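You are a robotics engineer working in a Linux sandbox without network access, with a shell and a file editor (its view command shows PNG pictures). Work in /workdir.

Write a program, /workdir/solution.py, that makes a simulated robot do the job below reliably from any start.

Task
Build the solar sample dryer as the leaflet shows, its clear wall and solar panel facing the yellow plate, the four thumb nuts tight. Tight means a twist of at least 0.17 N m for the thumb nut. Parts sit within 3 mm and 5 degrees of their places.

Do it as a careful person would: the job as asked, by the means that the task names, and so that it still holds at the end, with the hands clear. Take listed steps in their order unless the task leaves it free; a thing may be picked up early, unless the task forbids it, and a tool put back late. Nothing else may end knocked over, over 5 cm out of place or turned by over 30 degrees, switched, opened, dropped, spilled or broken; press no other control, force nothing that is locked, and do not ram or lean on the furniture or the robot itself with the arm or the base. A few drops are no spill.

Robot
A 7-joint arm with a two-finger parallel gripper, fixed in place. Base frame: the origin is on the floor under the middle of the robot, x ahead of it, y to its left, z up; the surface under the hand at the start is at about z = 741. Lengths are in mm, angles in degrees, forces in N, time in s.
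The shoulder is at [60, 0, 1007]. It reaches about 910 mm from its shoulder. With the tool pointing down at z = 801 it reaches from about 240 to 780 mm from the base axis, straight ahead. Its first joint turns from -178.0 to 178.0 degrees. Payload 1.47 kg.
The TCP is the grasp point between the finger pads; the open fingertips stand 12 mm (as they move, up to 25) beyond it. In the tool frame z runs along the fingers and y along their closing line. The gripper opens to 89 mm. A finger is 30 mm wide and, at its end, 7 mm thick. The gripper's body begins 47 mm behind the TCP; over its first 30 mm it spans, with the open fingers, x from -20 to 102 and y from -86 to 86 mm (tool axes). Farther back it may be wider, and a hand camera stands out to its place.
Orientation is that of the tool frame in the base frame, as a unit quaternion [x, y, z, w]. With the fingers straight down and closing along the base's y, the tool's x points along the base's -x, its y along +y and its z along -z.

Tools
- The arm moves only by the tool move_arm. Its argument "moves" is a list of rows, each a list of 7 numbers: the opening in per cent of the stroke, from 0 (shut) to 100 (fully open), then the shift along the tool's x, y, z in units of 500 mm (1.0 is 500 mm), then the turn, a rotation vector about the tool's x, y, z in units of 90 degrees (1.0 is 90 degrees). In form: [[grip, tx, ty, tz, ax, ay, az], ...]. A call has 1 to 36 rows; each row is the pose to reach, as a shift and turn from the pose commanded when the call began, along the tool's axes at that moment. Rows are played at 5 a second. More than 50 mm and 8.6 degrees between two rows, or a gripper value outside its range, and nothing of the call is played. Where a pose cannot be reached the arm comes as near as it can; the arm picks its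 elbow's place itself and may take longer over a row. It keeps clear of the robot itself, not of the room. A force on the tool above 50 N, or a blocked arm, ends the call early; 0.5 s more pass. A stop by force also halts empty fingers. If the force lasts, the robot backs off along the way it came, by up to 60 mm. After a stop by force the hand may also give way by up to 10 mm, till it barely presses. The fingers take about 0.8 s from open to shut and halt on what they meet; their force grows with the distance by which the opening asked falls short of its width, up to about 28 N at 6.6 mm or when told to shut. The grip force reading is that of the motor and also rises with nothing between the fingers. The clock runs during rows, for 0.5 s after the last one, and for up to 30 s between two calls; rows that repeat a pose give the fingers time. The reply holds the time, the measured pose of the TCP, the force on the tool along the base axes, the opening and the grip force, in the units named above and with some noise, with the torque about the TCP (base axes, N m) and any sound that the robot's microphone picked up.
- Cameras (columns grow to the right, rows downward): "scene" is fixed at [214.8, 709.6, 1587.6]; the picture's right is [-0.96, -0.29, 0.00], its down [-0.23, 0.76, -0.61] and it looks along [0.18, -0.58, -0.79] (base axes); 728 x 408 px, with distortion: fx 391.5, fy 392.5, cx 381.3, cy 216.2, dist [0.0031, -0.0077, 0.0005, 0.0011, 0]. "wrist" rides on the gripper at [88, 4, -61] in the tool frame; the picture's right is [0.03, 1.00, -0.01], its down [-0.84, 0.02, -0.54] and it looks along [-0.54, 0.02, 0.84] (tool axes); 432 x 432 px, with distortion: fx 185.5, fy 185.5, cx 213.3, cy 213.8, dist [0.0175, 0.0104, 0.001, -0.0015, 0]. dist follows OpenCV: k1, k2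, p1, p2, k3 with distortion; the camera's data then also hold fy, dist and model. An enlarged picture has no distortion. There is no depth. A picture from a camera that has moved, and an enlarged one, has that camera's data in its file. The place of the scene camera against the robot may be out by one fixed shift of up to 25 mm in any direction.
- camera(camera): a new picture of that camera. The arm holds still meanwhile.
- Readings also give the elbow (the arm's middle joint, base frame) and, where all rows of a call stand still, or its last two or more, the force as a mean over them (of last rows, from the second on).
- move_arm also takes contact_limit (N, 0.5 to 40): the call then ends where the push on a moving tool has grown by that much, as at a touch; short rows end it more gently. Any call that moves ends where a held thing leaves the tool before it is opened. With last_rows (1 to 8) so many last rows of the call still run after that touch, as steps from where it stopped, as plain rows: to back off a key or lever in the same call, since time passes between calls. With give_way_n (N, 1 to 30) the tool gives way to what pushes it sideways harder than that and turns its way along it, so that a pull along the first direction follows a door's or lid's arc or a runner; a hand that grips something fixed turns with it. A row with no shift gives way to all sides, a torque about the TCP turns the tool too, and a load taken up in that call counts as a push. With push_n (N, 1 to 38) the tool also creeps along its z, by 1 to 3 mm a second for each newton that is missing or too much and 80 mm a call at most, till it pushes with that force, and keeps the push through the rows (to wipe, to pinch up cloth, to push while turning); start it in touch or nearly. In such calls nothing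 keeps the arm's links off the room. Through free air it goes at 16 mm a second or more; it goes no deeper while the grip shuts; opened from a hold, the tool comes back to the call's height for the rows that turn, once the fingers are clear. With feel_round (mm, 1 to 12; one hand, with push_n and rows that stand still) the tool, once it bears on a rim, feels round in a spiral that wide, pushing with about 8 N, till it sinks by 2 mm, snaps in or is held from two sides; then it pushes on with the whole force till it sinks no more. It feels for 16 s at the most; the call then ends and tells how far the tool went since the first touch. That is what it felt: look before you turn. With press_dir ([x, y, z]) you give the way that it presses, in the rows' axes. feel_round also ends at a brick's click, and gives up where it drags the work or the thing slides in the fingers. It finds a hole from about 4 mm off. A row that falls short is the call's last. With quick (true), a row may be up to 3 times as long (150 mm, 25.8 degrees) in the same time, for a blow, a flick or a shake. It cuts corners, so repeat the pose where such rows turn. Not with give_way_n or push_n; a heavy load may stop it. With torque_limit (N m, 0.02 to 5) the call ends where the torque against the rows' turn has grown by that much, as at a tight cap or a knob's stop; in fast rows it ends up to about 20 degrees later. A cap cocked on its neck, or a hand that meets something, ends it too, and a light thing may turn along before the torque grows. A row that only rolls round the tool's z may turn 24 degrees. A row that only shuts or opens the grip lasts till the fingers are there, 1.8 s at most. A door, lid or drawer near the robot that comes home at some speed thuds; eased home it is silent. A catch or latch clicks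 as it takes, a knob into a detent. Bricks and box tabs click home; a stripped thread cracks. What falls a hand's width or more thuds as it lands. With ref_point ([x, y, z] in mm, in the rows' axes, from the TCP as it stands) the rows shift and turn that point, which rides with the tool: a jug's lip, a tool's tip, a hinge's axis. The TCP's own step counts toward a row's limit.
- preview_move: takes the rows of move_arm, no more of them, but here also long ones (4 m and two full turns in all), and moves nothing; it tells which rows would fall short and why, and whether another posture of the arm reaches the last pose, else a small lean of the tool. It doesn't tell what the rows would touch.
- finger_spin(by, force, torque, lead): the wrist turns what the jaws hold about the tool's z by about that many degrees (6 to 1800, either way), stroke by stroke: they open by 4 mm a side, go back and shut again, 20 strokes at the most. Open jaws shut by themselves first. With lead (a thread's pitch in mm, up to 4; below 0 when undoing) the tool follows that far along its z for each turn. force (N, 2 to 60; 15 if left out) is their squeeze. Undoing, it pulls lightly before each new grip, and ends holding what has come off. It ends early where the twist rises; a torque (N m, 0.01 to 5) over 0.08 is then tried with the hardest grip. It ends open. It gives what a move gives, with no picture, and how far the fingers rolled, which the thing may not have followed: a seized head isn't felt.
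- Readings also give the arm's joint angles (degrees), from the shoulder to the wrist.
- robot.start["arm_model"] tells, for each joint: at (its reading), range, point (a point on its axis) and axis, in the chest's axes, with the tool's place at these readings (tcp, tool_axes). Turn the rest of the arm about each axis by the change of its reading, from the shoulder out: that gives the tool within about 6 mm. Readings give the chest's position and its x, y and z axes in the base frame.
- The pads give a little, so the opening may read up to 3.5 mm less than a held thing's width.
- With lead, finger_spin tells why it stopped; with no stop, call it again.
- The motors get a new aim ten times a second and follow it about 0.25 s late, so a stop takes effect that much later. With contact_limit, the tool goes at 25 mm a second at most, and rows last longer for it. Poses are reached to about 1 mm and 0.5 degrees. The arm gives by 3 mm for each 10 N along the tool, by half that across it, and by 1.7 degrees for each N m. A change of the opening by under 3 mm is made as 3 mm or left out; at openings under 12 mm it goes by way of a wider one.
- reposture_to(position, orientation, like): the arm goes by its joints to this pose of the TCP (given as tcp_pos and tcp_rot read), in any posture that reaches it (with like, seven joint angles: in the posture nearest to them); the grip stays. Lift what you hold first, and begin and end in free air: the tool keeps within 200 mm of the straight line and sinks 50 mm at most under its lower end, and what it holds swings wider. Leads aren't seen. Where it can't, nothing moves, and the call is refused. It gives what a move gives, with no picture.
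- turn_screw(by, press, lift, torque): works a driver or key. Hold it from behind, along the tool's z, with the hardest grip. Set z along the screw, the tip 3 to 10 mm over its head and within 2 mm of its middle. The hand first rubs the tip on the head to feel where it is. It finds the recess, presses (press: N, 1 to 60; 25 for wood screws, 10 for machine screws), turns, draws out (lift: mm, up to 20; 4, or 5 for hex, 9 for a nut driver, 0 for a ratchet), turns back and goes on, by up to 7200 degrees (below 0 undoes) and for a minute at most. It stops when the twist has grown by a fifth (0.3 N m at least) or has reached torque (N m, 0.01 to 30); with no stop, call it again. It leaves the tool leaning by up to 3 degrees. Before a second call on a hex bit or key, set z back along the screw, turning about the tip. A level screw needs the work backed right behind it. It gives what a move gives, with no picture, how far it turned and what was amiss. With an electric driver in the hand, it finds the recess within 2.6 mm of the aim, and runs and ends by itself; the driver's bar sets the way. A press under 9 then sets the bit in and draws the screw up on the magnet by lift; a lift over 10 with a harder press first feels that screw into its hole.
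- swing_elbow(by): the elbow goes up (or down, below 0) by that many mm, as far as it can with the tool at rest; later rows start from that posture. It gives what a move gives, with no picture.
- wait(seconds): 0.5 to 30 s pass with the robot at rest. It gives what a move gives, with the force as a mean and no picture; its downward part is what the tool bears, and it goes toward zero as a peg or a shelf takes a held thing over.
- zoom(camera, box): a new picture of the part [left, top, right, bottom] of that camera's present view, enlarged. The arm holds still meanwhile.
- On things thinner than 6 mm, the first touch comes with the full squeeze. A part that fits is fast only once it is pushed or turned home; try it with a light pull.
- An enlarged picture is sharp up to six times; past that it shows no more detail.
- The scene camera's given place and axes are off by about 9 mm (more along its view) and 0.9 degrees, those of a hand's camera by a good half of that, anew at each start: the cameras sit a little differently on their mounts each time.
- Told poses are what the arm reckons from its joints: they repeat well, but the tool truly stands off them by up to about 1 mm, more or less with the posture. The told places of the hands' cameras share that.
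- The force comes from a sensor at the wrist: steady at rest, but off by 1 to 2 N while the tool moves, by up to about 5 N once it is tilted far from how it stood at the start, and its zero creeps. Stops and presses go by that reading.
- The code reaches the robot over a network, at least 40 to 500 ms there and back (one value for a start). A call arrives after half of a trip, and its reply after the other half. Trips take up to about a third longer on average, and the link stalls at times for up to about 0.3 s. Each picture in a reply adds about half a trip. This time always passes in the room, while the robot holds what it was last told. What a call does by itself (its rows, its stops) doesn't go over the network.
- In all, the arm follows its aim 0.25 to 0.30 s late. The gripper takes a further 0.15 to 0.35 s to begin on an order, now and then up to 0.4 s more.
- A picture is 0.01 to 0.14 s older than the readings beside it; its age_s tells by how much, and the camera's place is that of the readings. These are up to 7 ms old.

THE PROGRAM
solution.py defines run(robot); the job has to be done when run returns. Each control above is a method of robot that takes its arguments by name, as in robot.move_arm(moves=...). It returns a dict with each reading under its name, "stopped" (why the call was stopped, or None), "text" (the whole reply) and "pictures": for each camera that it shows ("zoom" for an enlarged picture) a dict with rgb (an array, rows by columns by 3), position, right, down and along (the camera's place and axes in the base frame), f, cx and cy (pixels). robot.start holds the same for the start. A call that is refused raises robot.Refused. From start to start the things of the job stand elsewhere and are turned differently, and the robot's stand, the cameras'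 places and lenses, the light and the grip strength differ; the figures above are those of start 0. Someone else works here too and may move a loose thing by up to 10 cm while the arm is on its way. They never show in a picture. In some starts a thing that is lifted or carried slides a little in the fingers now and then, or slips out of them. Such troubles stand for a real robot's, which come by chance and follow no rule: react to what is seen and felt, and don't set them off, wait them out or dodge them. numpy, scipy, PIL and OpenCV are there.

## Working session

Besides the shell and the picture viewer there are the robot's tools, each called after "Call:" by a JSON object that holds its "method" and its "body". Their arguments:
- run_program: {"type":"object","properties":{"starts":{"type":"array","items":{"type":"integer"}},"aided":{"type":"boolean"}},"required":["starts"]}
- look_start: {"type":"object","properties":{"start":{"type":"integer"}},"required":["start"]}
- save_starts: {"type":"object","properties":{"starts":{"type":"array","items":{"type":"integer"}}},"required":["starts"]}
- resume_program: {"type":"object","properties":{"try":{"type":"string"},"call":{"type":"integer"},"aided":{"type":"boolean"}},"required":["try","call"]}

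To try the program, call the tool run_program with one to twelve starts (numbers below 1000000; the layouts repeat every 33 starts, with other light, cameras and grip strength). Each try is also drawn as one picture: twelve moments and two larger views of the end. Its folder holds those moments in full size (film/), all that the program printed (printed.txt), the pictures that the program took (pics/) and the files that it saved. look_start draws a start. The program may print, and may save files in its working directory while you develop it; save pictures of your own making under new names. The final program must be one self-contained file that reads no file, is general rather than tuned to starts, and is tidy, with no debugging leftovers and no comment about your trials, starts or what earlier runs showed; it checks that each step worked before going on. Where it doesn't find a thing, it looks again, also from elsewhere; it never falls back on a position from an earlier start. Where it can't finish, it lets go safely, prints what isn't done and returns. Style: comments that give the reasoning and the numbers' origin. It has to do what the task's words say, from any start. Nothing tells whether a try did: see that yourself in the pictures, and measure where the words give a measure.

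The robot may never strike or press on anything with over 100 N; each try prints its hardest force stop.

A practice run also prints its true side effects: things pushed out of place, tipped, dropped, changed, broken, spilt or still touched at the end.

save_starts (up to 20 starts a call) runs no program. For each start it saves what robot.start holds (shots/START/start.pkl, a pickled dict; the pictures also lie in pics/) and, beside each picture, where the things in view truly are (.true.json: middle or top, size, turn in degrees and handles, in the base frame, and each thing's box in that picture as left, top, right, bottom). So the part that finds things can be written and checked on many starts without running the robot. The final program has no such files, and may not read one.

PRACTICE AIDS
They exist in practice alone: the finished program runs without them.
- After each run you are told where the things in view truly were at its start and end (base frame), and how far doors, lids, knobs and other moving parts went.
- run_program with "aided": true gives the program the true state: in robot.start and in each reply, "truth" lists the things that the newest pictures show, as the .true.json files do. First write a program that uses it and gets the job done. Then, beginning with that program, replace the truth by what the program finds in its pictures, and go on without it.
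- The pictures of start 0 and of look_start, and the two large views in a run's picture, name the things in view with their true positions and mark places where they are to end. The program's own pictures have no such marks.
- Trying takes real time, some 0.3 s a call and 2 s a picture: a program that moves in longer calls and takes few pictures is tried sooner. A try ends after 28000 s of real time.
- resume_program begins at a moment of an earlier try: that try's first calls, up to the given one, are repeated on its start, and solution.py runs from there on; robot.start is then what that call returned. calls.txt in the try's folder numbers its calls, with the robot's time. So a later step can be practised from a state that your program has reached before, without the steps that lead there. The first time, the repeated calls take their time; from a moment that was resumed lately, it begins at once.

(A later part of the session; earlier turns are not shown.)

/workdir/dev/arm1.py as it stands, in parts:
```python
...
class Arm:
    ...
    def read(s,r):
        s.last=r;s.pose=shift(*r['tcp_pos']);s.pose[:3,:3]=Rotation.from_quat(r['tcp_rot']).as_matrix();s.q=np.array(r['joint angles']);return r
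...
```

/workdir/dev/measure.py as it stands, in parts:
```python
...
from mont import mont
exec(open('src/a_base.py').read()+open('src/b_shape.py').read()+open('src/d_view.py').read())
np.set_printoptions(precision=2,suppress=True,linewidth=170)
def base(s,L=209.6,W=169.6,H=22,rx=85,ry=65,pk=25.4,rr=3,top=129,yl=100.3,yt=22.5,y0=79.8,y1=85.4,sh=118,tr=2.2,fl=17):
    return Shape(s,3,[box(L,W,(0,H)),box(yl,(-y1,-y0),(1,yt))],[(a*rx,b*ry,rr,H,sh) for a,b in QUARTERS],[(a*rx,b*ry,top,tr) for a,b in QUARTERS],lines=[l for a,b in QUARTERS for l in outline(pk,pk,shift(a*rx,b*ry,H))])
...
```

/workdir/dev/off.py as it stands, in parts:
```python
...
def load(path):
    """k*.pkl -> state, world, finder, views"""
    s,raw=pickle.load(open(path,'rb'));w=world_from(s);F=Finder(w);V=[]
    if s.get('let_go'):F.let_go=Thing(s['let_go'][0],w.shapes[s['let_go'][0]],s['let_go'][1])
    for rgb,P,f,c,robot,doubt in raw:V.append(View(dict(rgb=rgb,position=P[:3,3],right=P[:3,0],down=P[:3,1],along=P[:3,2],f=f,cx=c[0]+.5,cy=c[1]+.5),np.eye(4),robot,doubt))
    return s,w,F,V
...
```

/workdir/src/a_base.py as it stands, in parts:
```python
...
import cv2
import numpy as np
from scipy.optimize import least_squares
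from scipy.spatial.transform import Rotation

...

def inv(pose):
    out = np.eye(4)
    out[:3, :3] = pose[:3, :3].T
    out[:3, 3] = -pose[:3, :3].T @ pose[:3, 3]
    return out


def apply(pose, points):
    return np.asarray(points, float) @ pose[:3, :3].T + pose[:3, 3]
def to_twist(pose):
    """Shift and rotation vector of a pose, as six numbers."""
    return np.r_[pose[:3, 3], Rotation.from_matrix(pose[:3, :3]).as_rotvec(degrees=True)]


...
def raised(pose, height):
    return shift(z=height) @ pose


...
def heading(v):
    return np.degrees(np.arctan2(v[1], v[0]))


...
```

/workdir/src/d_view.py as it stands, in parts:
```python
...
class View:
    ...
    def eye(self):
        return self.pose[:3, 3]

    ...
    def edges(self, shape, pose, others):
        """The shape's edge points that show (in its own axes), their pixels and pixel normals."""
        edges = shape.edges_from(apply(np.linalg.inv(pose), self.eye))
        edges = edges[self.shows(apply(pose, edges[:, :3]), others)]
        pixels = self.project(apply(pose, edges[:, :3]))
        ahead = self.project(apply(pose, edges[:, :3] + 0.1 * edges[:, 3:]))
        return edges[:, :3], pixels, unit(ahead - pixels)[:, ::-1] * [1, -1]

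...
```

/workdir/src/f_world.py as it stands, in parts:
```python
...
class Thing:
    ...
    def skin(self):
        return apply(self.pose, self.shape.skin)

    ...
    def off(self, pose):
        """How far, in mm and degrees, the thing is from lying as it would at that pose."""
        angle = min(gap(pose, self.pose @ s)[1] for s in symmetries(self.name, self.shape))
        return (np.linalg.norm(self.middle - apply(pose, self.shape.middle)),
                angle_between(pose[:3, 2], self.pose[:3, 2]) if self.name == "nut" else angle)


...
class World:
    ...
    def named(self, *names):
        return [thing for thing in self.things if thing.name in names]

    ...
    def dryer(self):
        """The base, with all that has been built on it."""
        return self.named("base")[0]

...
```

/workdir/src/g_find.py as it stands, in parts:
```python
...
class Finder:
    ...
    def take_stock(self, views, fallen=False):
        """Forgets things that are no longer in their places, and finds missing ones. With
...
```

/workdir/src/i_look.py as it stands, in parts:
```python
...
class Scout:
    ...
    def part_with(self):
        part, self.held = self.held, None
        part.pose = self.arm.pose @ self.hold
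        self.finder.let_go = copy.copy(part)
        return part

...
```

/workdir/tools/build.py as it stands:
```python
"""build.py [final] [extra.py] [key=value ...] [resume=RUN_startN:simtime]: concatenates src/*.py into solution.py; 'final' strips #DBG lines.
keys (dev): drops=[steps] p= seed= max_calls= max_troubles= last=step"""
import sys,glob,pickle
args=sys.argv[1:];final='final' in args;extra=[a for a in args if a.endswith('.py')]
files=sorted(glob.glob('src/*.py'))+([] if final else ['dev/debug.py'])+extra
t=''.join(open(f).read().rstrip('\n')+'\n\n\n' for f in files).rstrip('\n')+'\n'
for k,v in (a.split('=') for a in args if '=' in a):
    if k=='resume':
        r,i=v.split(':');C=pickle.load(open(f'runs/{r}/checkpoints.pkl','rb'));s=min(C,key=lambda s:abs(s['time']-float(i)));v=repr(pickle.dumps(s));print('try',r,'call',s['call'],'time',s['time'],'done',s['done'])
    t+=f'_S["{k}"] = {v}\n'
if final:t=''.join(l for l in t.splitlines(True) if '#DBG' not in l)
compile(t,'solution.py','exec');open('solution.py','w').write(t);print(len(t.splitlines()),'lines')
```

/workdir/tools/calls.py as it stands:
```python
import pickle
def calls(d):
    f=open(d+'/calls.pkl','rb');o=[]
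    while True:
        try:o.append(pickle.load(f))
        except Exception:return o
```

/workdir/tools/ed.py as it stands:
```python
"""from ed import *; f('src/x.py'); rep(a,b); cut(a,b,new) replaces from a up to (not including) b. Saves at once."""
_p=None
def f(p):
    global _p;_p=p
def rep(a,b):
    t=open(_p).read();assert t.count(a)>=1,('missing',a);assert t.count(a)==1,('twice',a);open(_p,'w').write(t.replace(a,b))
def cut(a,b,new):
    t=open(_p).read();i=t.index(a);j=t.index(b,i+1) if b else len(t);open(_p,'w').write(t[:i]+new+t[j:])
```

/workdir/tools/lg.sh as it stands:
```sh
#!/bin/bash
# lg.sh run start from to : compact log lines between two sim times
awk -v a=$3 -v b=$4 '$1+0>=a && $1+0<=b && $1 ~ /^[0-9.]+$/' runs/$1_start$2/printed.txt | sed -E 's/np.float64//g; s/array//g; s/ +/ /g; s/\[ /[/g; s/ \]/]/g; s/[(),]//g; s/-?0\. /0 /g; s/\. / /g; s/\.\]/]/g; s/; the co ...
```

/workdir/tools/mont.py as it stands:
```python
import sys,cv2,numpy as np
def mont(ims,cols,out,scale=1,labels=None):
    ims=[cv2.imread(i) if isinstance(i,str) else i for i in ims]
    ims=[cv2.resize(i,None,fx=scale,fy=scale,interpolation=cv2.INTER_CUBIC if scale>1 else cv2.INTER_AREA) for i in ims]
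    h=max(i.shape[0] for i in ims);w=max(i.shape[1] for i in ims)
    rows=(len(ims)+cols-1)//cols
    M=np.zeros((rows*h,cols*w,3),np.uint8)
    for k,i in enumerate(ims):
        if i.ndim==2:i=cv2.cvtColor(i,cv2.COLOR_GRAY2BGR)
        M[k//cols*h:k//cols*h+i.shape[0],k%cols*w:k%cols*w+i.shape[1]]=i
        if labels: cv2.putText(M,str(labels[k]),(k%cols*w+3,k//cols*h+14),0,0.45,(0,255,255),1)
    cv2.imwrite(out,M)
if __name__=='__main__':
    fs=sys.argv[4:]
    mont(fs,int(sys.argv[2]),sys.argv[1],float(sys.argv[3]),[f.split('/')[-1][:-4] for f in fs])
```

```bash
cd /workdir && PYTHONPATH=tools python - <<'E'
from ed import *
f('src/a_base.py')
rep('''def inv(pose):
    out = np.eye(4)
    out[:3, :3] = pose[:3, :3].T
    out[:3, 3] = -pose[:3, :3].T @ pose[:3, 3]
    return out


''','')
rep('import numpy as np\n','import numpy as np\nfrom numpy.linalg import inv\n')
f('src/d_view.py')
rep('np.linalg.inv(pose)','inv(pose)')
E
tools/lg.sh 026 44 170 900 220; ls runs/026_start44
```

```text
 180.1 look post [0.6 0.1 -0.1 0 0 0.6] [0.83]
 182.3 look post [-0.1 -0.1 0.1 0 0 -0.1] [0.83 0.8]
 188.0 width 23.9 23.8 [-0.42 -0.54 0.12]
 192.4 host [-0.1 0.1 0.2 -0] [0.75 1.49]
 194.0 hold [0.1 0.1 0 0.4 0 -0.1] 0.7 0.7
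 203.5 down [-0.2 0.1 -0.1 0.1 0.1 0.1] [-0.6 -0.6 0.7]
 210.4 host [-0.3 0.1 -0.1 -0] [0.71 0.65]
 210.4 align [0.15 -0.59 0.02] 0.69
 210.4 placed [0.8 1.66 0.68 270.32]
 210.4 sits post [0.4 -0.4 -0.3 -0.1 0 -180] 0.72 0.06
 210.4 STEP post
 210.4 plan post [0 0 0.0 [25 481 826 0 0 -1] 18 0 0.0 [54 541 843 0 0 5]]
 214.5 look post [-0.2 0.3 -0.1 0 0 -0.1] [0.82]
 216.6 look post [-0.1 0 -0.1 0 0 0] [0.82 0.8]
 222.3 width 23.9 23.8 [-0.48 -0.42 0.6]
 227.2 host [0.1 0.1 0.1 0] [0.71 0.97]
 228.9 hold [0.1 0 -0.1 0.3 -0.1 -0.1] 0.62 0.62
 237.5 down [0.5 -0.2 4.4 0 -0.1 -0.1] [-0.4 -0.4 0.5]
 242.2 down [0 0.1 -0.2 0.1 -0.2 0] [-0.2 -0.4 0.4]
 249.0 host [0.1 -0.2 -0.1 -0] [0.75 0.7]
 249.0 align [0.18 -0.13 -0.05] 0.71
 249.0 placed [0.74 1.66 0.62 269.53]
 249.0 sits post [0.4 0.4 0.1 -0.1 0 90] 0.6 0.1
 249.0 STEP post
 249.0 plan post [0 1 0.1 [33 692 828 -1 10 4] 31 1 0.1 [56 410 845 -1 10 7]]
 253.8 look post [0.4 0 -0.4 0 0 0] [0.84]
 255.9 look post [0.1 0.1 -0.1 0 0 0] [0.81 0.78]
 261.6 width 23.9 23.8 [-0.29 -0.43 0.18]
 266.5 host [0.2 0 0 -0.2] [0.72 1.06]
 268.2 hold [0.1 0 0 -0.1 0.1 -0.1] 0.69 0.69
 275.1 TROUBLE the post slipped out
 289.1 keep 2 round
 289.1 forget base [397.01 335.39 793.03] [0.01 3.93 0.01 -1073.42]
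 289.1 found base [[348 324 793] 0 [0.67 4.92]]
 289.1 found post []
 329.6 reposture [60.8 -41.9 -29.8 134.6 -23.9 72.6 21.8]
 339.8 reposture [-24.3 -40 -26.3 134.4 -20.6 71.7 19]
 361.9 reposture [-18.3 8.6 29.5 99.9 -7 42.8 4.7]
 372.6 reposture [36.3 8.3 26.1 100 -6.2 42.6 4.4]
 381.2 keep 3 survey
 381.2 found post []
 381.2 wall tones [114.0 60.0]
 411.6 keep 4 round
 411.6 found post []
 434.2 keep 5 round
 434.2 found post []
 434.2 wall tones [98.0 43.0]
 456.0 keep 6 round
 456.0 found post []
 456.0 wall tones [97.0 41.0]
 488.2 keep 7 round
 488.2 found post []
calls.txt
checkpoints.pkl
d001_pick_post.jpg
d002_over_post.jpg
d003_over_post.jpg
d004_sits_post.jpg
d005_sits_post.jpg
d006_pick_post.jpg
d007_over_post.jpg
d008_over_post.jpg
d009_sits_post.jpg
d010_sits_post.jpg
d011_pick_post.jpg
d012_over_post.jpg
d013_over_post.jpg
d014_round.jpg
d015_round.jpg
d016_round.jpg
d017_round.jpg
d018_round.jpg
d019_round.jpg
d020_round.jpg
d021_round.jpg
d022_round.jpg
d023_round.jpg
film
film.png
k01_survey.pkl
k02_round.pkl
k03_survey.pkl
k04_round.pkl
k05_round.pkl
k06_round.pkl
k07_round.pkl
pics
printed.txt
solution.py
```

```bash
cd /workdir && awk '$2>266 && $2<282' runs/026_start44/calls.txt | cut -c1-260; python tools/mont.py v/a.png 2 0.6 runs/026_start44/d012_over_post.jpg runs/026_start44/d013_over_post.jpg runs/026_start44/d014_round.jpg runs/026_start44/d015_round.jpg
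```

```text
146 266.5 s move_arm
147 266.7 s zoom
148 266.9 s zoom
149 268.2 s move_arm
150 269.6 s move_arm
151 275.1 s move_arm
152 276.5 s move_arm
153 279.5 s move_arm
154 279.7 s zoom
```

View /workdir/v/a.png

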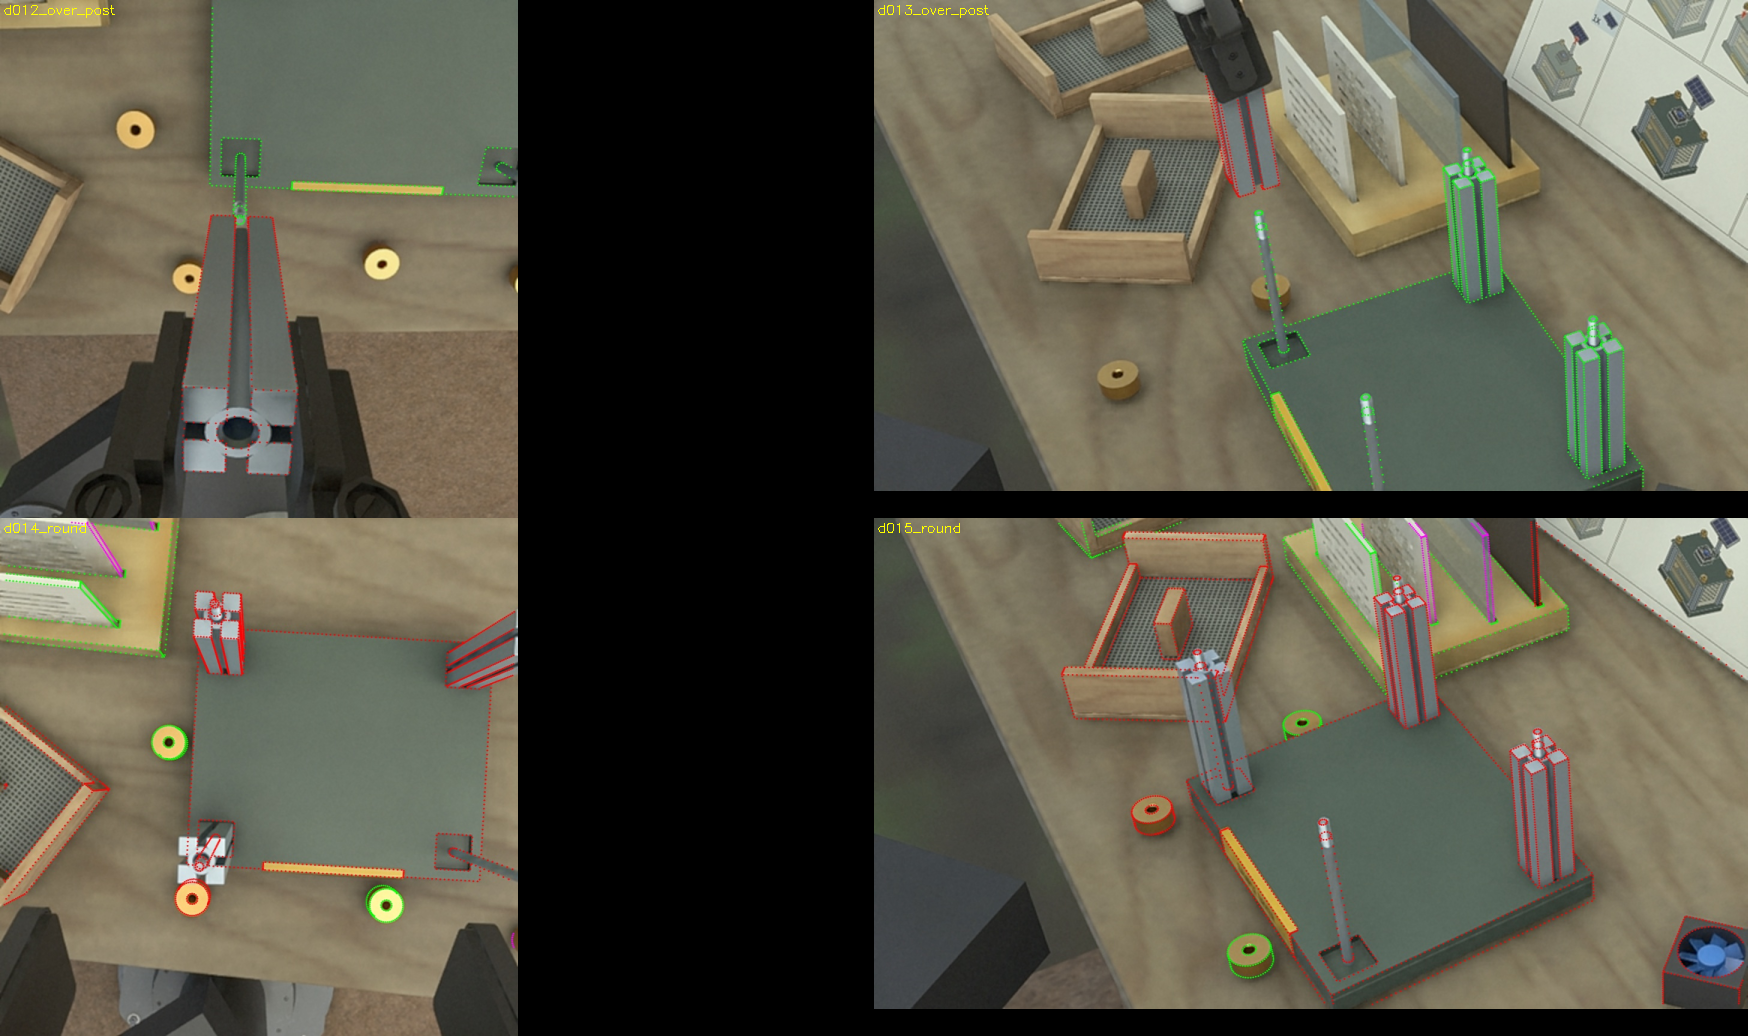

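```bash
cd /workdir && cat src/g_find.py
```

```text
# ---------------------------------------------------------------------------------------------
# Finding things: each straight edge in a picture suggests poses, and the rest of the shape's
# edges vote on them
# ---------------------------------------------------------------------------------------------

class Sought:
    """A shape, prepared for trying many poses quickly."""

    LOOKS = unit([d for d in itertools.product(range(-2, 3), repeat=3) if max(map(abs, d)) == 2])

    def __init__(self, name, shape):
        self.shape, self.rests = shape, rests(name, shape)
        self.edges = shape.edges[np.random.default_rng(0).permutation(len(shape.edges))[:160]].astype(np.float32)
        self.shown = np.array([~hidden(self.edges[:, :3], shape.middle + 400 * look, shape.boxes)
                               for look in self.LOOKS])
        self.symmetries = symmetries(name, shape)
        self.sides, covered = [], np.zeros((0, 2, 3))
        for side in [*shape.sides, *shape.sides[:, ::-1]]:
            telling = np.linalg.norm(side[1] - side[0]) > (25 if shape.radius > 58 else 5)
            if telling and not (np.abs(covered - side).max((1, 2)) < 0.5).any():
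                self.sides.append(side)
                covered = np.r_[covered, [apply(s, side) for s in self.symmetries]]

    def votes(self, poses, views, count):
        """A rough score for each pose, from `count` of the edge points."""
        total, weight = np.zeros(len(poses)), np.full(len(poses), 0.2 * count)
        middles = poses[:, :3, :3] @ self.shape.middle + poses[:, :3, 3]
        for view in views:
            spare = self.shape.radius * view.f / 600
            near = np.flatnonzero((np.abs(view.project(middles) - view.size / 2) < view.size / 2 + spare).all(1))
            for some in np.array_split(near, len(near) // 3000 + 1) if len(near) else []:
                looks = np.einsum("nij,ni->nj", poses[some, :3, :3], view.eye - middles[some])
                seen = (inv(view.pose) @ poses[some]).astype(np.float32)
                turns = seen[:, :3, :3].transpose(0, 2, 1)
                match, length = view.match(self.edges[:count, :3] @ turns + seen[:, None, :3, 3],
                                           self.edges[:count, 3:] @ turns, view.coarse_code)
                length = length * self.shown[(looks @ self.LOOKS.T).argmax(1), :count]
                total[some] += (match * length).sum(1)
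                weight[some] += length.sum(1)
        return total / weight

    def best(self, poses, views, count, keep):
        return poses[np.argsort(-self.votes(poses, views, count))[:keep]]

    def resting_on(self, floor, view, strokes):
        """Poses, at rest on a floor of that height, that put a side of the shape on a stroke."""
        rays, poses = np.r_[strokes, strokes[:, ::-1]], [np.zeros((0, 4, 4))]
        rays = rays[(rays[..., 2] < -0.2).all(1)]
        for rest, side in itertools.product(self.rests, self.sides):
            a, b = apply(rest, side)
            if hidden(side.mean(0)[None], apply(inv(rest), [0, 0, 900]), self.shape.boxes)[0]:
                continue
            ends = view.eye + rays * ((floor + np.array([a[2], b[2]]) - view.eye[2]) / rays[..., 2])[..., None]
            run = (ends[:, 1] - ends[:, 0]) * [1, 1, 0]
            full = np.hypot(*(b - a)[:2])
            short = full - np.linalg.norm(run, axis=1)
            # A piece of a level side will do, if it begins at the side's end.
            fits = (short > -2.5) & (short < (0.62 * full if abs(a[2] - b[2]) < 1 else 5))
            starts = ends[fits, 0] - unit(run[fits]) * np.minimum(short[fits, None] / 2, 1.2)
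            yaws = heading(run[fits].T) - heading(b - a)
            poses.append(from_twists(starts, yaws[:, None] * UP) @ shift(*-a) @ rest)
        return np.concatenate(poses)

    def along(self, start, end):
        """Poses, at any slant, that put a side of the shape on this line in space."""
        poses = [np.zeros((0, 4, 4))]
        for (p, q), (a, b) in itertools.product([(start, end), (end, start)], self.sides):
            short = np.linalg.norm(b - a) - np.linalg.norm(q - p)
            if -3 < short < 0.62 * np.linalg.norm(b - a):
                way = unit(q - p)
                lever = np.linalg.norm(np.cross(self.edges[:, :3] - a, unit(b - a)), axis=1).max()
                rolls = np.arange(0, 360, np.clip(np.degrees(4 / lever), 2.5, 12))
                poses.append(from_twists(p - way * min(short / 2, 1.2), rolls[:, None] * way)
                             @ turn_onto(b - a, way) @ shift(*-a))
        return np.concatenate(poses)

    def distinct(self, poses, count):
        """The first so many of the poses that differ by more than the shape's symmetries."""
        corners = self.shape.middle + CORNERS[[0, 3, 5, 6]] * self.shape.size / 2
        kept, marks = [], np.zeros((0, 4, 3))
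        for pose in poses:
            if not (np.linalg.norm(marks - apply(pose, corners), axis=2).max(1) < 7).any():
                kept.append(pose)
                marks = np.r_[marks, [apply(pose @ s, corners) for s in self.symmetries]]
                if len(kept) == count:
                    break
        return kept


def lines_in_space(views, bench, known):
    """The ends of the straight edges that several pictures agree on, and that lie on none of the
    known boxes; the clearest first."""
    lines = [np.zeros((0, 2, 3))]
    for a, b in itertools.combinations(views, 2):
        if np.linalg.norm(a.eye - b.eye) > 260:
            continue
        # A stroke and its camera span a plane; the edge is where two such planes meet.
        planes_a, planes_b = (unit(np.cross(v.strokes[:, 0], v.strokes[:, 1])) for v in (a, b))
        depths = (planes_b @ (b.eye - a.eye)) / (a.strokes @ planes_b.T + 1e-9)
        heights = a.eye[2] + a.strokes[..., 2:] * depths - bench
        i, j = np.nonzero(((heights > -4) & (heights < 220)).all(1) & (np.abs(planes_a @ planes_b.T) < 0.99))
        ends = a.eye + a.strokes[i] * depths[i, :, j][..., None]
        run = b.strokes[j, 1:] - b.strokes[j, :1]
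        low, high = np.sort(dot(unit(ends - b.eye) - b.strokes[j, :1], run) / dot(run, run)).T
        lines.append(ends[np.minimum(high, 1) - np.maximum(low, 0) > 0.6 * (np.maximum(high, 1) - np.minimum(low, 0))])
    lines = np.concatenate(lines)[:30000]
    if not len(lines):
        return []
    runs = lines[:, 1:] - lines[:, :1]
    points, support = lines[:, :1] + np.linspace(0.05, 0.95, 9)[:, None] * runs, 0
    for view in views:
        match, length = view.match(apply(inv(view.pose), points), unit(runs) @ view.pose[:3, :3], view.coarse_code)
        support = support + ((match - 0.35) * (length > 0)).mean(1)
    return [lines[k] for k in np.argsort(-support * np.linalg.norm(runs[:, 0], axis=1)**0.3)[:2000]
            if np.median(distances(points[k], known)) > 2]


class Finder:
    FOUND = 0.28  # even a blurred, grainy camera matches a true pose better than this
    EXPECTED = 0.2  # less will do where no wide search has had the chance to fit noise

    def __init__(self, world):
        self.world = world
        self.doubted = []  # things that a close look did not bear out
        self.let_go = None  # the part that last left the fingers, as it was then

    def homes(self, name):
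        """Where the kit's stands would hold a part, with the play that they leave it."""
        world, stand, places = self.world, None, []
        if name.endswith("wall"):
            stand, places = "rack", [shift(x, y, RACK_FLOOR) @ turn(x=lean) for y, _ in RACK_SLOTS
                                     for x in (-2, 0, 2) for lean in ticks(6, 1.5)]
        elif name == "mast":
            stand, places = "holder", [shift(z=HOLDER_FLOOR)]
        elif name == "panel":
            stand, places = "holder", [shift(0, PEG_Y, PEG_TOP - PANEL_BORE) @ turn(z=a) for a in range(0, 360, 90)]
        poses = [thing.pose @ scaled(place, world.scale) for thing in world.named(stand) for place in places]
        poses = list(self.vacant(np.reshape(poses, (-1, 4, 4)), world.shapes[name]))
        if self.let_go and self.let_go.name == name:  # a rod, a groove or a socket may have guided its fall
            falls = [raised(self.let_go.pose, -d) for d in np.arange(-4, self.let_go.skin[:, 2].min() - world.bench, 2)]
            poses += [pose for pose in falls if world.room(world.shapes[name], pose, world.things) < 1]
        return np.reshape(poses, (-1, 4, 4))

    def suggestions(self, sought, views, lines):
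        """Poses that the pictures' strokes, and those lines in space, suggest; the best first."""
        poses = []
        for view, (middle, radius) in itertools.product(views, self.world.floors()):
            if radius == np.inf or view.shows(middle + 0.5 * radius * CORNERS).any():
                some = sought.resting_on(middle[2], view, view.strokes)
                poses.append(sought.best(some[np.hypot(*(some[:, :2, 3] - middle[:2]).T) < radius], [view], 60, 100))
        slanted = (some for line in lines if len(some := sought.along(*line)))
        poses += [sought.best(some, views, 60, 20) for some in itertools.islice(slanted, 100)]
        return self.vacant(sought.best(np.concatenate(poses), views, 160, 3000), sought.shape)[:800]

    def vacant(self, poses, shape):
        """The poses that don't put the shape's middle where a known thing is."""
        middles = poses[:, :3] @ np.r_[shape.middle, 1]
        vacant = distances(middles, self.known_boxes()) > 1
        for thing in self.world.things:
            vacant &= np.linalg.norm(middles - thing.middle, axis=1) > 10
        return poses[vacant]

    def known_boxes(self):
        return [b for thing in self.world.things for b in thing.boxes]

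    def find(self, name, views, count, lines):
        """Up to so many things of that name besides the known ones, each with its agreement."""
        shapes, at_home = self.world.shapes, []
        # A short wall would fit on a long one's edges and the other way round, so both are tried.
        for rival in (name, "black wall" if name == "louvred wall" else "louvred wall")[:1 + name.endswith("wall")]:
            sought = Sought(rival, shapes[rival])
            poses = sought.distinct(sought.best(self.homes(rival), views, 160, 120), 10)
            at_home += [Thing(rival, shapes[rival], pose) for pose in poses]
        found = [(thing, seen) for thing, seen in self.confirm(at_home, [], views) if thing.name == name]
        if len(found) < count or lines:
            sought = Sought(name, shapes[name])
            poses = sought.distinct(self.suggestions(sought, views, lines), 3 * count + 6)
            found = self.confirm([thing for thing, _ in found], [Thing(name, shapes[name], p) for p in poses], views)
        if _S.get("verbose"): log("  cand", name, *["|" * (k == count) + "%.2f/%.1f" % s[:2] for k, (t, s) in enumerate(found[:count + 2])])  #DBG
        return found[:count]

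    def confirm(self, at_home, astray, views):
        """Those of the guessed things that hold up when they are fitted; the surest first."""
        world, found = self.world, []
        # Turned half round on its face, the panel differs only by its socket, which is often hidden.
        twins = [Thing(thing.name, thing.shape, thing.pose @ PANEL_FACE @ turn(z=180) @ inv(PANEL_FACE))
                 for thing in astray if thing.name == "panel"]
        for thing in at_home + astray + twins:
            if thing.name == "base" and dot(thing.pose[:3, 1], world.rear) < 0:
                thing.pose = thing.pose @ turn(z=180)  # pushed aside, it still faces much the same way
            seen = world.refit(thing, self.showing(thing, views))
            doubts = sum(other.name == thing.name and max(other.off(thing.pose)) < 6 for other in self.doubted)
            if doubts < 3 and seen.sureness > (self.EXPECTED if thing in at_home else self.FOUND):
                # A thing rests on something, and doesn't pass through any but its stand.
                if thing in at_home or abs(world.room(thing.shape, thing.pose, world.things)) < 3.5:
                    found.append((thing, seen))
        # Of readings of the same edges, the true one explains most and would not topple.
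        kept = []
        found.sort(key=lambda pair: -pair[1].evidence * world.poise(pair[0]))
        for thing, seen in found:
            if all(distances(thing.skin, other.boxes).min() > -1 for other, _ in kept):
                kept.append((thing, seen))
        return sorted(kept, key=lambda pair: -pair[1].sureness)

    def spot_base(self, view):
        """The base as one picture shows it, with its evidence. Its size isn't known yet, so its
        distance is left free."""
        world, best = self.world, (None, 0)
        sought = Sought("base", world.shapes["base"])
        poses = np.concatenate([sought.resting_on(ROUGH_BENCH + d, view, view.strokes) for d in ticks(48, 6)])
        strips = [[(x, y, DECK) for x in ticks(45, 3)] for y in (-82.5, -65)]  # on the plate, and beside it
        for pose, yaw in itertools.product(sought.distinct(sought.best(poses, [view], 160, 200), 4), (0, 180)):
            base = Thing("base", sought.shape, pose @ turn(z=yaw))
            world.fit(base, [view], (4, 4, 10, 1, 1, 2), (4, 3, 2, 1))
            seen = world.agreement(base, [view])
            plate, deck = (view.colours(apply(base.pose, np.multiply(s, world.scale))) + 20 for s in strips)
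            if seen.match > self.FOUND and seen.evidence > best[1] and len(plate) and len(deck):
                red, _, blue = np.median(plate, 0) / np.median(deck, 0)
                if red > 1.3 and red > 1.2 * blue:
                    best = base, seen.evidence
        return best

    @staticmethod
    def showing(thing, views):
        return [view for view in views if view.shows(thing.skin[::5]).any()]

    def take_stock(self, views, fallen=False):
        """Forgets things that are no longer in their places, and finds missing ones. With
        `fallen`, it also looks for things that lean on others."""
        world = self.world
        for thing in list(world.things):
            some = self.showing(thing, views)
            if thing.name != "leaflet" and world.agreement(thing, some).sights > 1.2:
                if world.refit(thing, some, 6, 5).match < self.FOUND:
                    log("forget", thing.name, thing.middle, np.array(world.agreement(thing, some)))  #DBG
                    world.things.remove(thing)
        unexplained, explained = views, 0
        for name in world.missing():
            for thing in world.things[explained:]:
                others = world.round_about(thing)
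                unexplained = [view.without(thing.shape, thing.pose, others) for view in unexplained]
            explained = len(world.things)
            lines = lines_in_space(unexplained, world.bench, self.known_boxes()) if fallen else []
            found = self.find(name, unexplained, world.wanted[name] - len(world.named(name)), lines)
            log("found", name, [(t.middle.round(), round(angle_between(t.pose[:3, 2], UP)), np.array(s[:2])) for t, s in found])  #DBG
            world.things += [thing for thing, _ in found]
        self.name_long_walls(views)

    def name_long_walls(self, views):
        """The black and the clear wall have one shape; the darker is the black one."""
        walls = self.world.named("black wall", "clear wall")
        tones = [np.concatenate([view.colours(wall.middle + 0.98 * (wall.skin - wall.middle),
                                              self.world.round_about(wall)) for view in views]) for wall in walls]
        if len(walls) == 2 and min(map(len, tones)) > 100:
            log("wall tones", [np.median(t) for t in tones])  #DBG
            darker = int(np.median(tones[1]) < np.median(tones[0]))
            walls[darker].name, walls[1 - darker].name = "black wall", "clear wall"
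```

```bash
cd /workdir && python - <<'E'
exec(open('dev/off.py').read())
d='runs/026_start44'
C=pickle.load(open(d+'/checkpoints.pkl','rb'))
for s in C[-2:]:
    print(s['time'],s['aim'][:3,3],s['let_go'] and s['let_go'][1][:3,3],s['bench'])
s0=C[-1]
s,raw=pickle.load(open(d+'/k03_survey.pkl','rb'))
for S in (s0,s):
    print([(n,p[:3,3].round(),round(heading(p[:3,0]),1)) for n,p in S['things'] if n in('base','nut','screen')])
s,raw=pickle.load(open(d+'/k02_round.pkl','rb'))
for r in raw[:2]:print((r[1]@inv(s['mount']))[:3,3])
E
ls runs/026_start44/film
```

```text
249.0 [376.11 438.49 887.8 ] [376.89 438.65 751.27] 733.6981815801796
276.5 [289.71 339.06 933.7 ] [291.24 341.27 784.91] 733.6981815801796
[('base', array([398., 334., 734.]), np.float64(-41.3)), ('screen', array([116., 453., 734.]), np.float64(-70.8)), ('screen', array([ -4., 612., 734.]), np.float64(-120.4)), ('nut', array([249., 397., 734.]), np.float64(-164.3)), ('nut', array([397., 131., 734.]), np.float64(163.3)), ('nut', array([203., 292., 734.]), np.float64(-42.9)), ('nut', array([320., 213., 734.]), np.float64(-24.7))]
[('screen', array([116., 453., 733.]), np.float64(-70.8)), ('screen', array([ -4., 612., 734.]), np.float64(-120.4)), ('nut', array([249., 397., 734.]), np.float64(-164.3)), ('nut', array([397., 131., 734.]), np.float64(163.3)), ('nut', array([203., 292., 734.]), np.float64(-42.9)), ('nut', array([320., 213., 734.]), np.float64(-24.8)), ('base', array([348., 324., 734.]), np.float64(-35.3))]
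[ 195.81  260.34 1029.4 ]
[ 348.23  264.52 1009.87]
00_0s.png
01_19s.png
02_49s.png
03_69s.png
04_86s.png
05_111s.png
06_180s.png
07_227s.png
08_268s.png
09_340s.png
10_426s.png
11_489s.png
```

```bash
cd /workdir && PYTHONPATH=tools python - <<'E'
from ed import *
f('src/g_find.py')
rep("self.let_go = None  # the part that last left the fingers, as it was then","self.let_go = None  # the part that last left the fingers, as it was then in the base's axes")
rep('''        if self.let_go and self.let_go.name == name:  # a rod, a groove or a socket may have guided its fall
            falls = [raised(self.let_go.pose, -d) for d in np.arange(-4, self.let_go.skin[:, 2].min() - world.bench, 2)]
''','''        if self.let_go and self.let_go.name == name:  # a rod, a groove or a socket may have guided its fall
            falls = [base.pose @ raised(self.let_go.pose, -depth) for base in world.named("base")
                     for depth in np.arange(-4, self.let_go.skin[:, 2].min(), 2)]
''')
f('src/i_look.py')
rep("self.finder.let_go = copy.copy(part)","self.finder.let_go = Thing(part.name, part.shape, inv(self.world.dryer.pose) @ part.pose)")
E
python - <<'E'
exec(open('dev/off.py').read())
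d='runs/026_start44'
s,w,F,V=load(d+'/k02_round.pkl');F.let_go.pose=inv(w.dryer.pose)@F.let_go.pose
t=time.time();F.take_stock(V,True);print(time.time()-t)
for p in w.named('post'):print(to_twist(inv(w.dryer.pose)@p.pose))
E
cat src/h_plan.py
```

```text
   0.0 forget base [397.02 335.39 793.03] [    0.01     3.93     0.01 -1073.65]
   0.0 found base [(array([348., 324., 793.]), 0, array([0.67, 4.92]))]
   0.0 found post [(array([242., 321., 803.]), 0, array([0.65, 4.94]))]
56.27808094024658
[342.41 105.45   0.19  -0.05   0.03 111.59]
[ -84.92  -64.68   21.82    0.03   -0.53 -178.22]
# ---------------------------------------------------------------------------------------------
# Planning: which grasp takes a part to its seat, by way of which stops to grip it anew, and
# which shove helps where no grasp will do
# ---------------------------------------------------------------------------------------------

class Grasp:
    """A tool pose in a part's axes. In `frame`, it closes across `width` along y, leans about
    that line, and has the pads' lowest point at `floor`."""

    def __init__(self, frame, width, floor, lean, cost=0):
        cos, sin = np.cos(np.radians(lean)), abs(np.sin(np.radians(lean)))
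        # The point 10 mm behind the tips lies over the origin. The pads' corners have a radius of 4 mm.
        height = floor + 4 + 6 * cos + 11 * sin
        self.tool = frame @ pointing_down([0, 0, height], 0, lean) @ shift(z=10 - fingertip(width))
        self.width, self.cost = width, cost


# Down on the bench, the camera lets the hand lean by 35 degrees to one side and the cable box by
# 55 to the other: just enough for a quarter turn.
LEANS = (0, 10, -10, 20, -20, 28, -28, 35, -35, 45, -45, 55, -55)


def grasps_of(name, scale):
    over, flat, across = turn(y=90), turn(x=90), turn(z=90)
    end = (SHORT_WALL if name == "louvred wall" else LONG_WALL) / 2
    sites = {  # frame, width, floor, cost; the part's symmetries give the rest
        "post": [(shift(), 23.9, 67, 0), (shift(z=76) @ over, 23.9, -10, 1),
                 (shift(z=90) @ over, 23.9, -3, 2), (shift(z=52) @ over, 23.9, -3, 2)],
        "wall": [(shift(), 3.9, 60, 0), (shift(end - 35), 3.9, 48, 1), (shift(end - 10), 3.9, 68, 2),
                 (shift(0, 0, 44) @ over, 3.9, end - 24, 2),
                 *[(shift(x, 0, 44) @ flat, WALL_HEIGHT, floor, cost)  # by its edges
                   for x in (0, end - 35, end - 12) for floor, cost in ((-7, 3), (-1.9, 4))]],
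        "screen": [(shift(), 11.8, 12, 0), (across, 39.6, 12, 1),  # by its handle
                   (shift(77) @ across, 7.9, 14, 3), (shift(77, 0, 32) @ across @ over, 7.9, 30, 4),
                   (shift(y=48), 5.8, 4.5, 4)],  # by an end plate or a rail
        "roof": [(shift(), 52.2, 7.5, 0), (across, 52.2, 7.5, 0),  # by the fan's frame
                 (shift(y=MAST_Y), 20.9, 7.5, 4), (shift(y=MAST_Y) @ across, 20.9, 7.5, 4)],
        "nut": [(shift(), 24.4, 3.5, 0), (shift(z=16) @ over, 24.4, -10, 1),
                (shift(z=-3) @ over, 24.4, -15, 1)],
        "fan": [(shift(), 43.8, 16, 0),  # above the rim of the frame that it goes into
                (shift(z=19) @ over, 43.8, -2, 1), (shift(z=9) @ over, 43.8, -2, 1)],
        "mast": [(shift(), 12, 48, 0), (shift(z=62) @ over, 12, -5, 1), (shift(z=42) @ over, 12, -5, 2)],
        "panel": [(PANEL_FACE, 55.9, -13, 0), *[(PANEL_FACE @ shift(x), 55.9, -8, 2) for x in (-38, 0, 38)],
                  # Tipped, it has an edge on the bench, which a finger can only reach at a slant.
                  *[(PANEL_FACE @ shift(x, 0, -3) @ turn(x=30), 51.4, -14.5, 5) for x in (-28, 28)],
                  (PANEL_FACE @ shift(z=-3) @ turn(x=-90), 6, 13, 3),  # by its faces
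                  (shift(z=8) @ across @ turn(y=-135), 19, -10, 3)],  # by its socket
    }[name.split()[-1]]
    return [Grasp(scaled(frame, scale) @ turn(z=yaw), width * scale, floor * scale, lean, cost)
            for frame, width, floor, cost in sites for yaw in (0, 180) for lean in LEANS]


# Where a part may be set down: its pose in the axes of a host (or of the world, with no host),
# and the heights above that pose at which it may meet a rim on the way down.
Place = namedtuple("Place", "host pose rims")
# tool: the grasp's pose on the part as it lies now. openings: to take it, and to let it go.
Carry = namedtuple("Carry", "tool width openings place")
# The thing goes through `poses`, touched from the side `back` of one of `points` (both in its own axes).
Shove = namedtuple("Shove", "poses points back cost path")


def effort(poses, rise):
    """What it costs to work at these tool poses, and to rise from them; infinite out of reach."""
    lean = angle_between(poses[..., :3, 2], -UP)
    costs, steep = np.full(lean.shape, np.inf), lean < 73
    worst = np.maximum(strain(poses[steep]), strain(raised(poses[steep], rise)))
    roll = posture(poses[steep])[0][6]
    costs[steep] = np.where(worst < 0.97, worst**2 + (lean[steep] / 35)**2 + (roll / 200)**2, np.inf)
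    return costs


class Planner:
    CARRY = 3.0  # the cost of each further pick, on the scale of effort()
    WRIST = Body([box(110, 110, 110)])

    def __init__(self, world, cameras):
        self.world, self.cameras, self.hands = world, cameras, {}
        self.tried = []  # the tool poses at which this step's picks and shoves began
        # What lies between the things' feet is known to be bench.
        feet = np.concatenate([thing.skin for thing in world.things])
        self.ground = cv2.convexHull(feet[np.abs(feet[:, 2] - world.bench) < 8, :2].astype(np.float32))

    def hand(self, opening):
        if opening not in self.hands:
            self.hands[opening] = Body(self.cameras.hand(opening))
        return self.hands[opening]

    def inland(self, point):
        return cv2.pointPolygonTest(self.ground, (float(point[0]), float(point[1])), True)

    def where(self, place):
        return self.world.named(place.host)[0].pose @ place.pose if place.host else place.pose

    def crowding(self, pose, opening, things):
        """What it costs that the hand has little room. The fingertips may come down to a floor."""
        room = min(self.world.room(self.hand(opening), raised(pose, 3), things),
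                   self.world.room(self.WRIST, shift(*posture(pose)[1]), things))
        return (3 / room)**2 if room > 1.5 else np.inf

    def tries(self, pose):
        return sum(max(gap(pose, other)) < 12 for other in self.tried)

    def opening_for(self, pose, width, part, things):
        """The cost of opening the fingers round a part, and how far they open: less where it is tight."""
        for play, cost in ((15, 0), (6, 2)):
            opening = min(width + play, STROKE)
            cost += self.crowding(pose, opening, things)
            if cost < 3:
                break
        overhung = any(self.world.room(self.hand(opening), withdrawn(pose, d), [part]) < -0.5 for d in (12, 24, 36))
        return np.inf if overhung else cost, opening

    def grasps(self, thing):
        """The grasps that keep the thing clear of the hand's body, and their poses on each of its turns."""
        grasps = [g for g in grasps_of(thing.name, self.world.scale)
                  if distances(apply(inv(g.tool), thing.shape.skin), self.hand(STROKE).boxes[-6:]).min() > 4]
        return grasps, np.array([np.array(symmetries(thing.name, thing.shape)) @ g.tool for g in grasps])

    def rough_costs(self, grasps, poses, rise):
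        """The costs (grasp, turn) of gripping at these poses, with only the bench in the way."""
        lows = np.array([(p[:, 2] @ self.hand(g.width).corners).min(1) for g, p in zip(grasps, poses)])
        costs, clear = np.full(lows.shape, np.inf), lows > self.world.bench - 1.5
        costs[clear] = effort(poses[clear], rise)
        return costs + np.array([[grasp.cost / 2] for grasp in grasps])

    def free_spots(self, thing):
        """A few points of the bench, within easy reach, that have room for the thing."""
        spots = np.array([at_bearing(bearing, distance, self.world.bench)
                          for bearing in range(-80, 120, 4) for distance in range(400, 640, 30)])
        boxes = [b for other in self.world.besides(thing) for b in other.boxes]
        spare = np.minimum(distances(spots + 15 * UP, boxes), [2 * self.inland(spot) for spot in spots])
        merit = np.minimum(spare - thing.shape.radius, 70) - 0.04 * np.linalg.norm(spots - thing.middle, axis=1)
        for _ in range(4):
            yield (spot := spots[merit.argmax()])
            merit[np.linalg.norm(spots - spot, axis=1) < 90] = -np.inf

    def bench_places(self, thing, lies):
        """Free places to set the thing down, lying in each of those ways."""
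        shape, others = thing.shape, self.world.besides(thing)
        poses = [shift(*spot) @ turn(z=yaw) @ shift(*-apply(lie, shape.middle)[:2]) @ lie
                 for spot in self.free_spots(thing) for lie in lies for yaw in range(0, 360, 30)]
        return [Place(None, pose, [0]) for pose in poses if self.world.room(shape, raised(pose, 8), others) > 7]

    def rack_places(self, wall):
        """Free slots, in which a wall can stand as usual or on its end."""
        world, size, places = self.world, wall.shape.size, []
        on_end = shift(z=size[0] / 2) @ turn(y=90) @ shift(*-wall.shape.middle)
        for rack, (y, length) in itertools.product(world.named("rack"), RACK_SLOTS):
            slot = scaled(shift(0, y, RACK_FLOOR), world.scale)
            middle = apply(rack.pose @ slot, wall.shape.middle)
            if all(np.linalg.norm(other.middle - middle) > 20 for other in world.besides(wall)):
                places += [Place("rack", pose, [(RACK_TOP - RACK_FLOOR) * world.scale])
                           for pose in [slot @ on_end] + [slot] * int(length * world.scale > size[0])]
        return places

    def move_aside(self, thing, earlier):
        """A Carry to a free place, if the dryer would keep the hand from the thing once those
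        earlier parts are built in."""
        later = copy.copy(self)
        later.world = copy.copy(self.world)
        grown = Thing("base", Shape(self.world.scale, 20, [box(212, 172, (0, ROOF_TOP))]), self.world.dryer.pose)
        later.world.things = [other for other in self.world.things if other not in earlier] + [grown]
        if distances(thing.skin, grown.boxes).min() > 80:
            return None
        places = later.bench_places(thing, [shift()])
        return self.route(thing, [], places) if places and not later.route(thing, [], places) else None

    def next_move(self, thing, seat):
        """What comes first on the thing's way to its seat: a Carry, a Shove or, failing both, None."""
        goals, shoves = [seat], self.shoves(thing)
        if thing.name == "panel" and thing.pose[2, 2] < -0.5:
            # It lies on its face. Stood on its edge, and 10 degrees beyond, it sinks onto its socket.
            goals = self.bench_places(thing, [lying(thing.shape, turn(x=100)[:3, 2])])
        if goals and (move := self.route(thing, shoves, goals)):
            return move
        spot = next(self.free_spots(thing))
        shoves.sort(key=lambda shove: np.linalg.norm(shove.poses[-1][:3, 3] - spot))
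        return next((done for shove in shoves if (done := self.stroke(thing, shove))), None)

    def route(self, thing, shoves, goals):
        """The first move on the cheapest way to one of the goals, or None if there is no way.

        Places are the nodes of a graph, and a grasp that works at two of them links them. Room for
        the hand is slow to reckon, so it is checked only along the way that looks best so far.
        """
        others, turns = self.world.besides(thing), symmetries(thing.name, thing.shape)
        grasps, tools = self.grasps(thing)
        starts = [Place(None, pose, [0]) for pose in [thing.pose] + [shove.poses[-1] for shove in shoves]]
        places = starts + goals + self.bench_places(thing, rests(thing.name, thing.shape))
        places += self.rack_places(thing) if thing.name.endswith("wall") else []
        # Over the bench, a part may be let go a few millimetres early, if the fingers touch first.
        poses = [[self.where(place) for place in places],
                 [raised(self.where(place), 0 if place.host else 5) for place in places]]
        costs = np.array([[self.rough_costs(grasps, pose @ tools, place.rims[0] + 25)
                           for pose, place in zip(some, places)] for some in poses])
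        costs[1, :len(starts)] = np.inf
        outset = np.r_[0, [shove.cost for shove in shoves], np.full(len(places) - len(starts), np.inf)]
        openings = {}  # of the uses that have been checked: (take or put, place, grasp, turn)
        while True:
            (take, put), total, came = costs.min(3), outset, []
            for _ in range(4):  # at most so many carries
                held = total[:, None] + take
                arrived = held.min(0) + put + self.CARRY
                came.append((held.argmin(0), arrived.argmin(1)))
                total = np.minimum(outset, arrived.min(1))
            node, uses = len(starts) + total[len(starts):][:len(goals)].argmin(), []
            if total[node] == np.inf:
                return None
            while node >= len(starts):
                sources, by = came.pop()
                g = by[node]
                uses = [(k, n, g, costs[k, n, g].argmin()) for k, n in enumerate((sources[g], node))] + uses
                node = sources[g]
            unchecked = set(uses) - set(openings)
            for use in unchecked:
                k, n, g, s = use
                part, tool = Thing(thing.name, thing.shape, poses[k][n]), poses[k][n] @ tools[g, s]
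                cost, openings[use] = self.opening_for(tool, grasps[g].width, part, others)
                costs[use] += cost + 2 * self.tries(tool)**2
            if unchecked:
                continue
            log("plan", thing.name, [(int(n), int(g), round(costs[k, n, g, s], 1), to_polar(poses[k][n] @ tools[g, s]).round()) for k, n, g, s in uses])  #DBG
            if node == 0:
                (_, _, g, first), (_, n, _, second) = uses[:2]
                place = places[n]._replace(pose=places[n].pose @ turns[second] @ inv(turns[first]))
                return Carry(tools[g, first], grasps[g].width, [openings[use] for use in uses[:2]], place)
            if shove := self.stroke(thing, shoves[node - 1]):
                return shove
            outset[node] = np.inf

    def touch(self, thing, pose, point, orientation, back, clearance):
        """The shut hand's pose with its tips drawn back from a point of the thing, which lies at
        `pose`, until they are that clear of it."""
        hand = shift(*apply(pose, point)) @ orientation @ shift(z=-fingertip(0))
        fingers = apply(inv(pose) @ hand, self.fingers)
        length = 200.0
        while length > 0 and (free := distances(fingers + length * back, thing.shape.boxes).min() - clearance) > 0.1:
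            length -= free
        return shift(*pose[:3, :3] @ back * length) @ hand

    @cached_property
    def fingers(self):
        return skin(self.hand(0).boxes[:6], 4)

    def stroke(self, thing, shove):
        """The shove with the easiest path of the shut fingertips that does it, or None."""
        others, poses, back = self.world.besides(thing), shove.poses, shove.back
        bearing, way = bearing_of(thing.middle)[0], (poses[-1] - poses[0]) @ np.r_[shove.points[0], 1]
        turns = np.array([turn(z=side) @ turn(y=-lean) @ pointing_down([0, 0, 0], heading(way) - side + roll)
                          for lean in (0, 8, 15, 22, 30, 40, 50)
                          for side in bearing + np.arange(0, 360, 30 if lean else 360)
                          for roll in range(0, 360, 90)])
        for point in shove.points:
            efforts = np.max([effort(shift(*apply(pose, point + 25 * back)) @ turns @ shift(z=-fingertip(0)), 40)
                              for pose in poses], 0)
            for k in np.argsort(efforts)[:np.isfinite(efforts).sum()]:
                path = [self.touch(thing, poses[0], point, turns[k], back, 5)]
                if self.tries(path[0]) > 1:
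                    return None
                if np.isfinite(effort(path[0], 40) + self.crowding(path[0], 0, self.world.things)):
                    path += [self.touch(thing, pose, point, turns[k], back, -0.5) for pose in poses]
                    if all(np.isfinite(effort(pose, 0) + self.crowding(pose, 0, others)) for pose in path):
                        return shove._replace(path=np.array(path))
        return None

    def shoves(self, thing):
        """The ways to slide or swing a thing that keep it on the bench and off the others."""
        world, others, shoves = self.world, self.world.besides(thing), []
        long_side = max(thing.pose[:3, :3].T * thing.shape.size[:, None] * [1, 1, 0], key=np.linalg.norm)
        slides = [(np.r_[apply(turn(z=angle), distance * unit(long_side)), 0, 0, 0], 0, distance / 50)
                  for angle in range(0, 360, 30) for distance in (35, 80)]
        swings = [(np.r_[0, 0, 0, 0, 0, angle], lever, abs(angle) / 60)
                  for angle in (-60, -35, 35, 60) for lever in (-0.4, 0.4) if thing.shape.radius > 35]
        if thing.name == "panel" and thing.pose[2, 2] > 0.98:
            slides = []  # it would topple off its socket
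        low, high = thing.skin[:, 2].min(), thing.skin[:, 2].max()
        levels = [low + 18] if not slides else np.arange(low + 1.2, high - 2, max(5, (high - low) / 5))
        for twist, lever, cost in slides + swings:
            poses = [about(thing.middle, from_twist(twist * k)) @ thing.pose for k in np.linspace(0, 1, 7)]
            rooms = [world.room(thing.shape, raised(pose, 4), others) for pose in poses]
            inland = self.inland(apply(poses[-1], thing.shape.middle))
            if min(rooms) > min(rooms[0], 3) - 1 and inland > min(self.inland(thing.middle) - 1, 20):
                # A finger is wide enough to push with 11 mm of it to spare, which keeps the hand off the dryer.
                aside = unit(np.cross(UP, twist[:3]))
                aside *= 11 * np.sign(dot(aside, thing.middle - world.dryer.middle))
                points = apply(inv(thing.pose), [[*(thing.middle + lever * long_side + offset)[:2], z]
                                                 for offset in (0, aside) for z in levels])
                back = unit(points[0] - apply(inv(poses[0]) @ poses[1], points[0]))
                shoves.append(Shove(poses, points, back, 2 * self.CARRY + cost, None))
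        return shoves
```

```bash
cd /workdir && tail -8 runs/026_start33/solution.py | cut -c1-150; python tools/build.py "drops=list(range(18))" p=0.17 seed=2 moves=1 max_calls=1800 max_troubles=10
```

```text
        if s['let_go']: j.finder.let_go = Thing(s['let_go'][0], w.shapes[s['let_go'][0]], s['let_go'][1])
        j.planner = Planner(w, c); j.planner.ground = s['ground']; j.build = j.follow_leaflet; _S['calls'] = _S['calls0'] = s['call']
_S["drops"] = [0,1,2,3,4,5,6,7,8,9,10,11,12,13,14,15,16,17]
_S["p"] = 0.17
_S["seed"] = 1
_S["moves"] = 1
_S["max_troubles"] = 12
_S["max_calls"] = 1500
2263 lines
```

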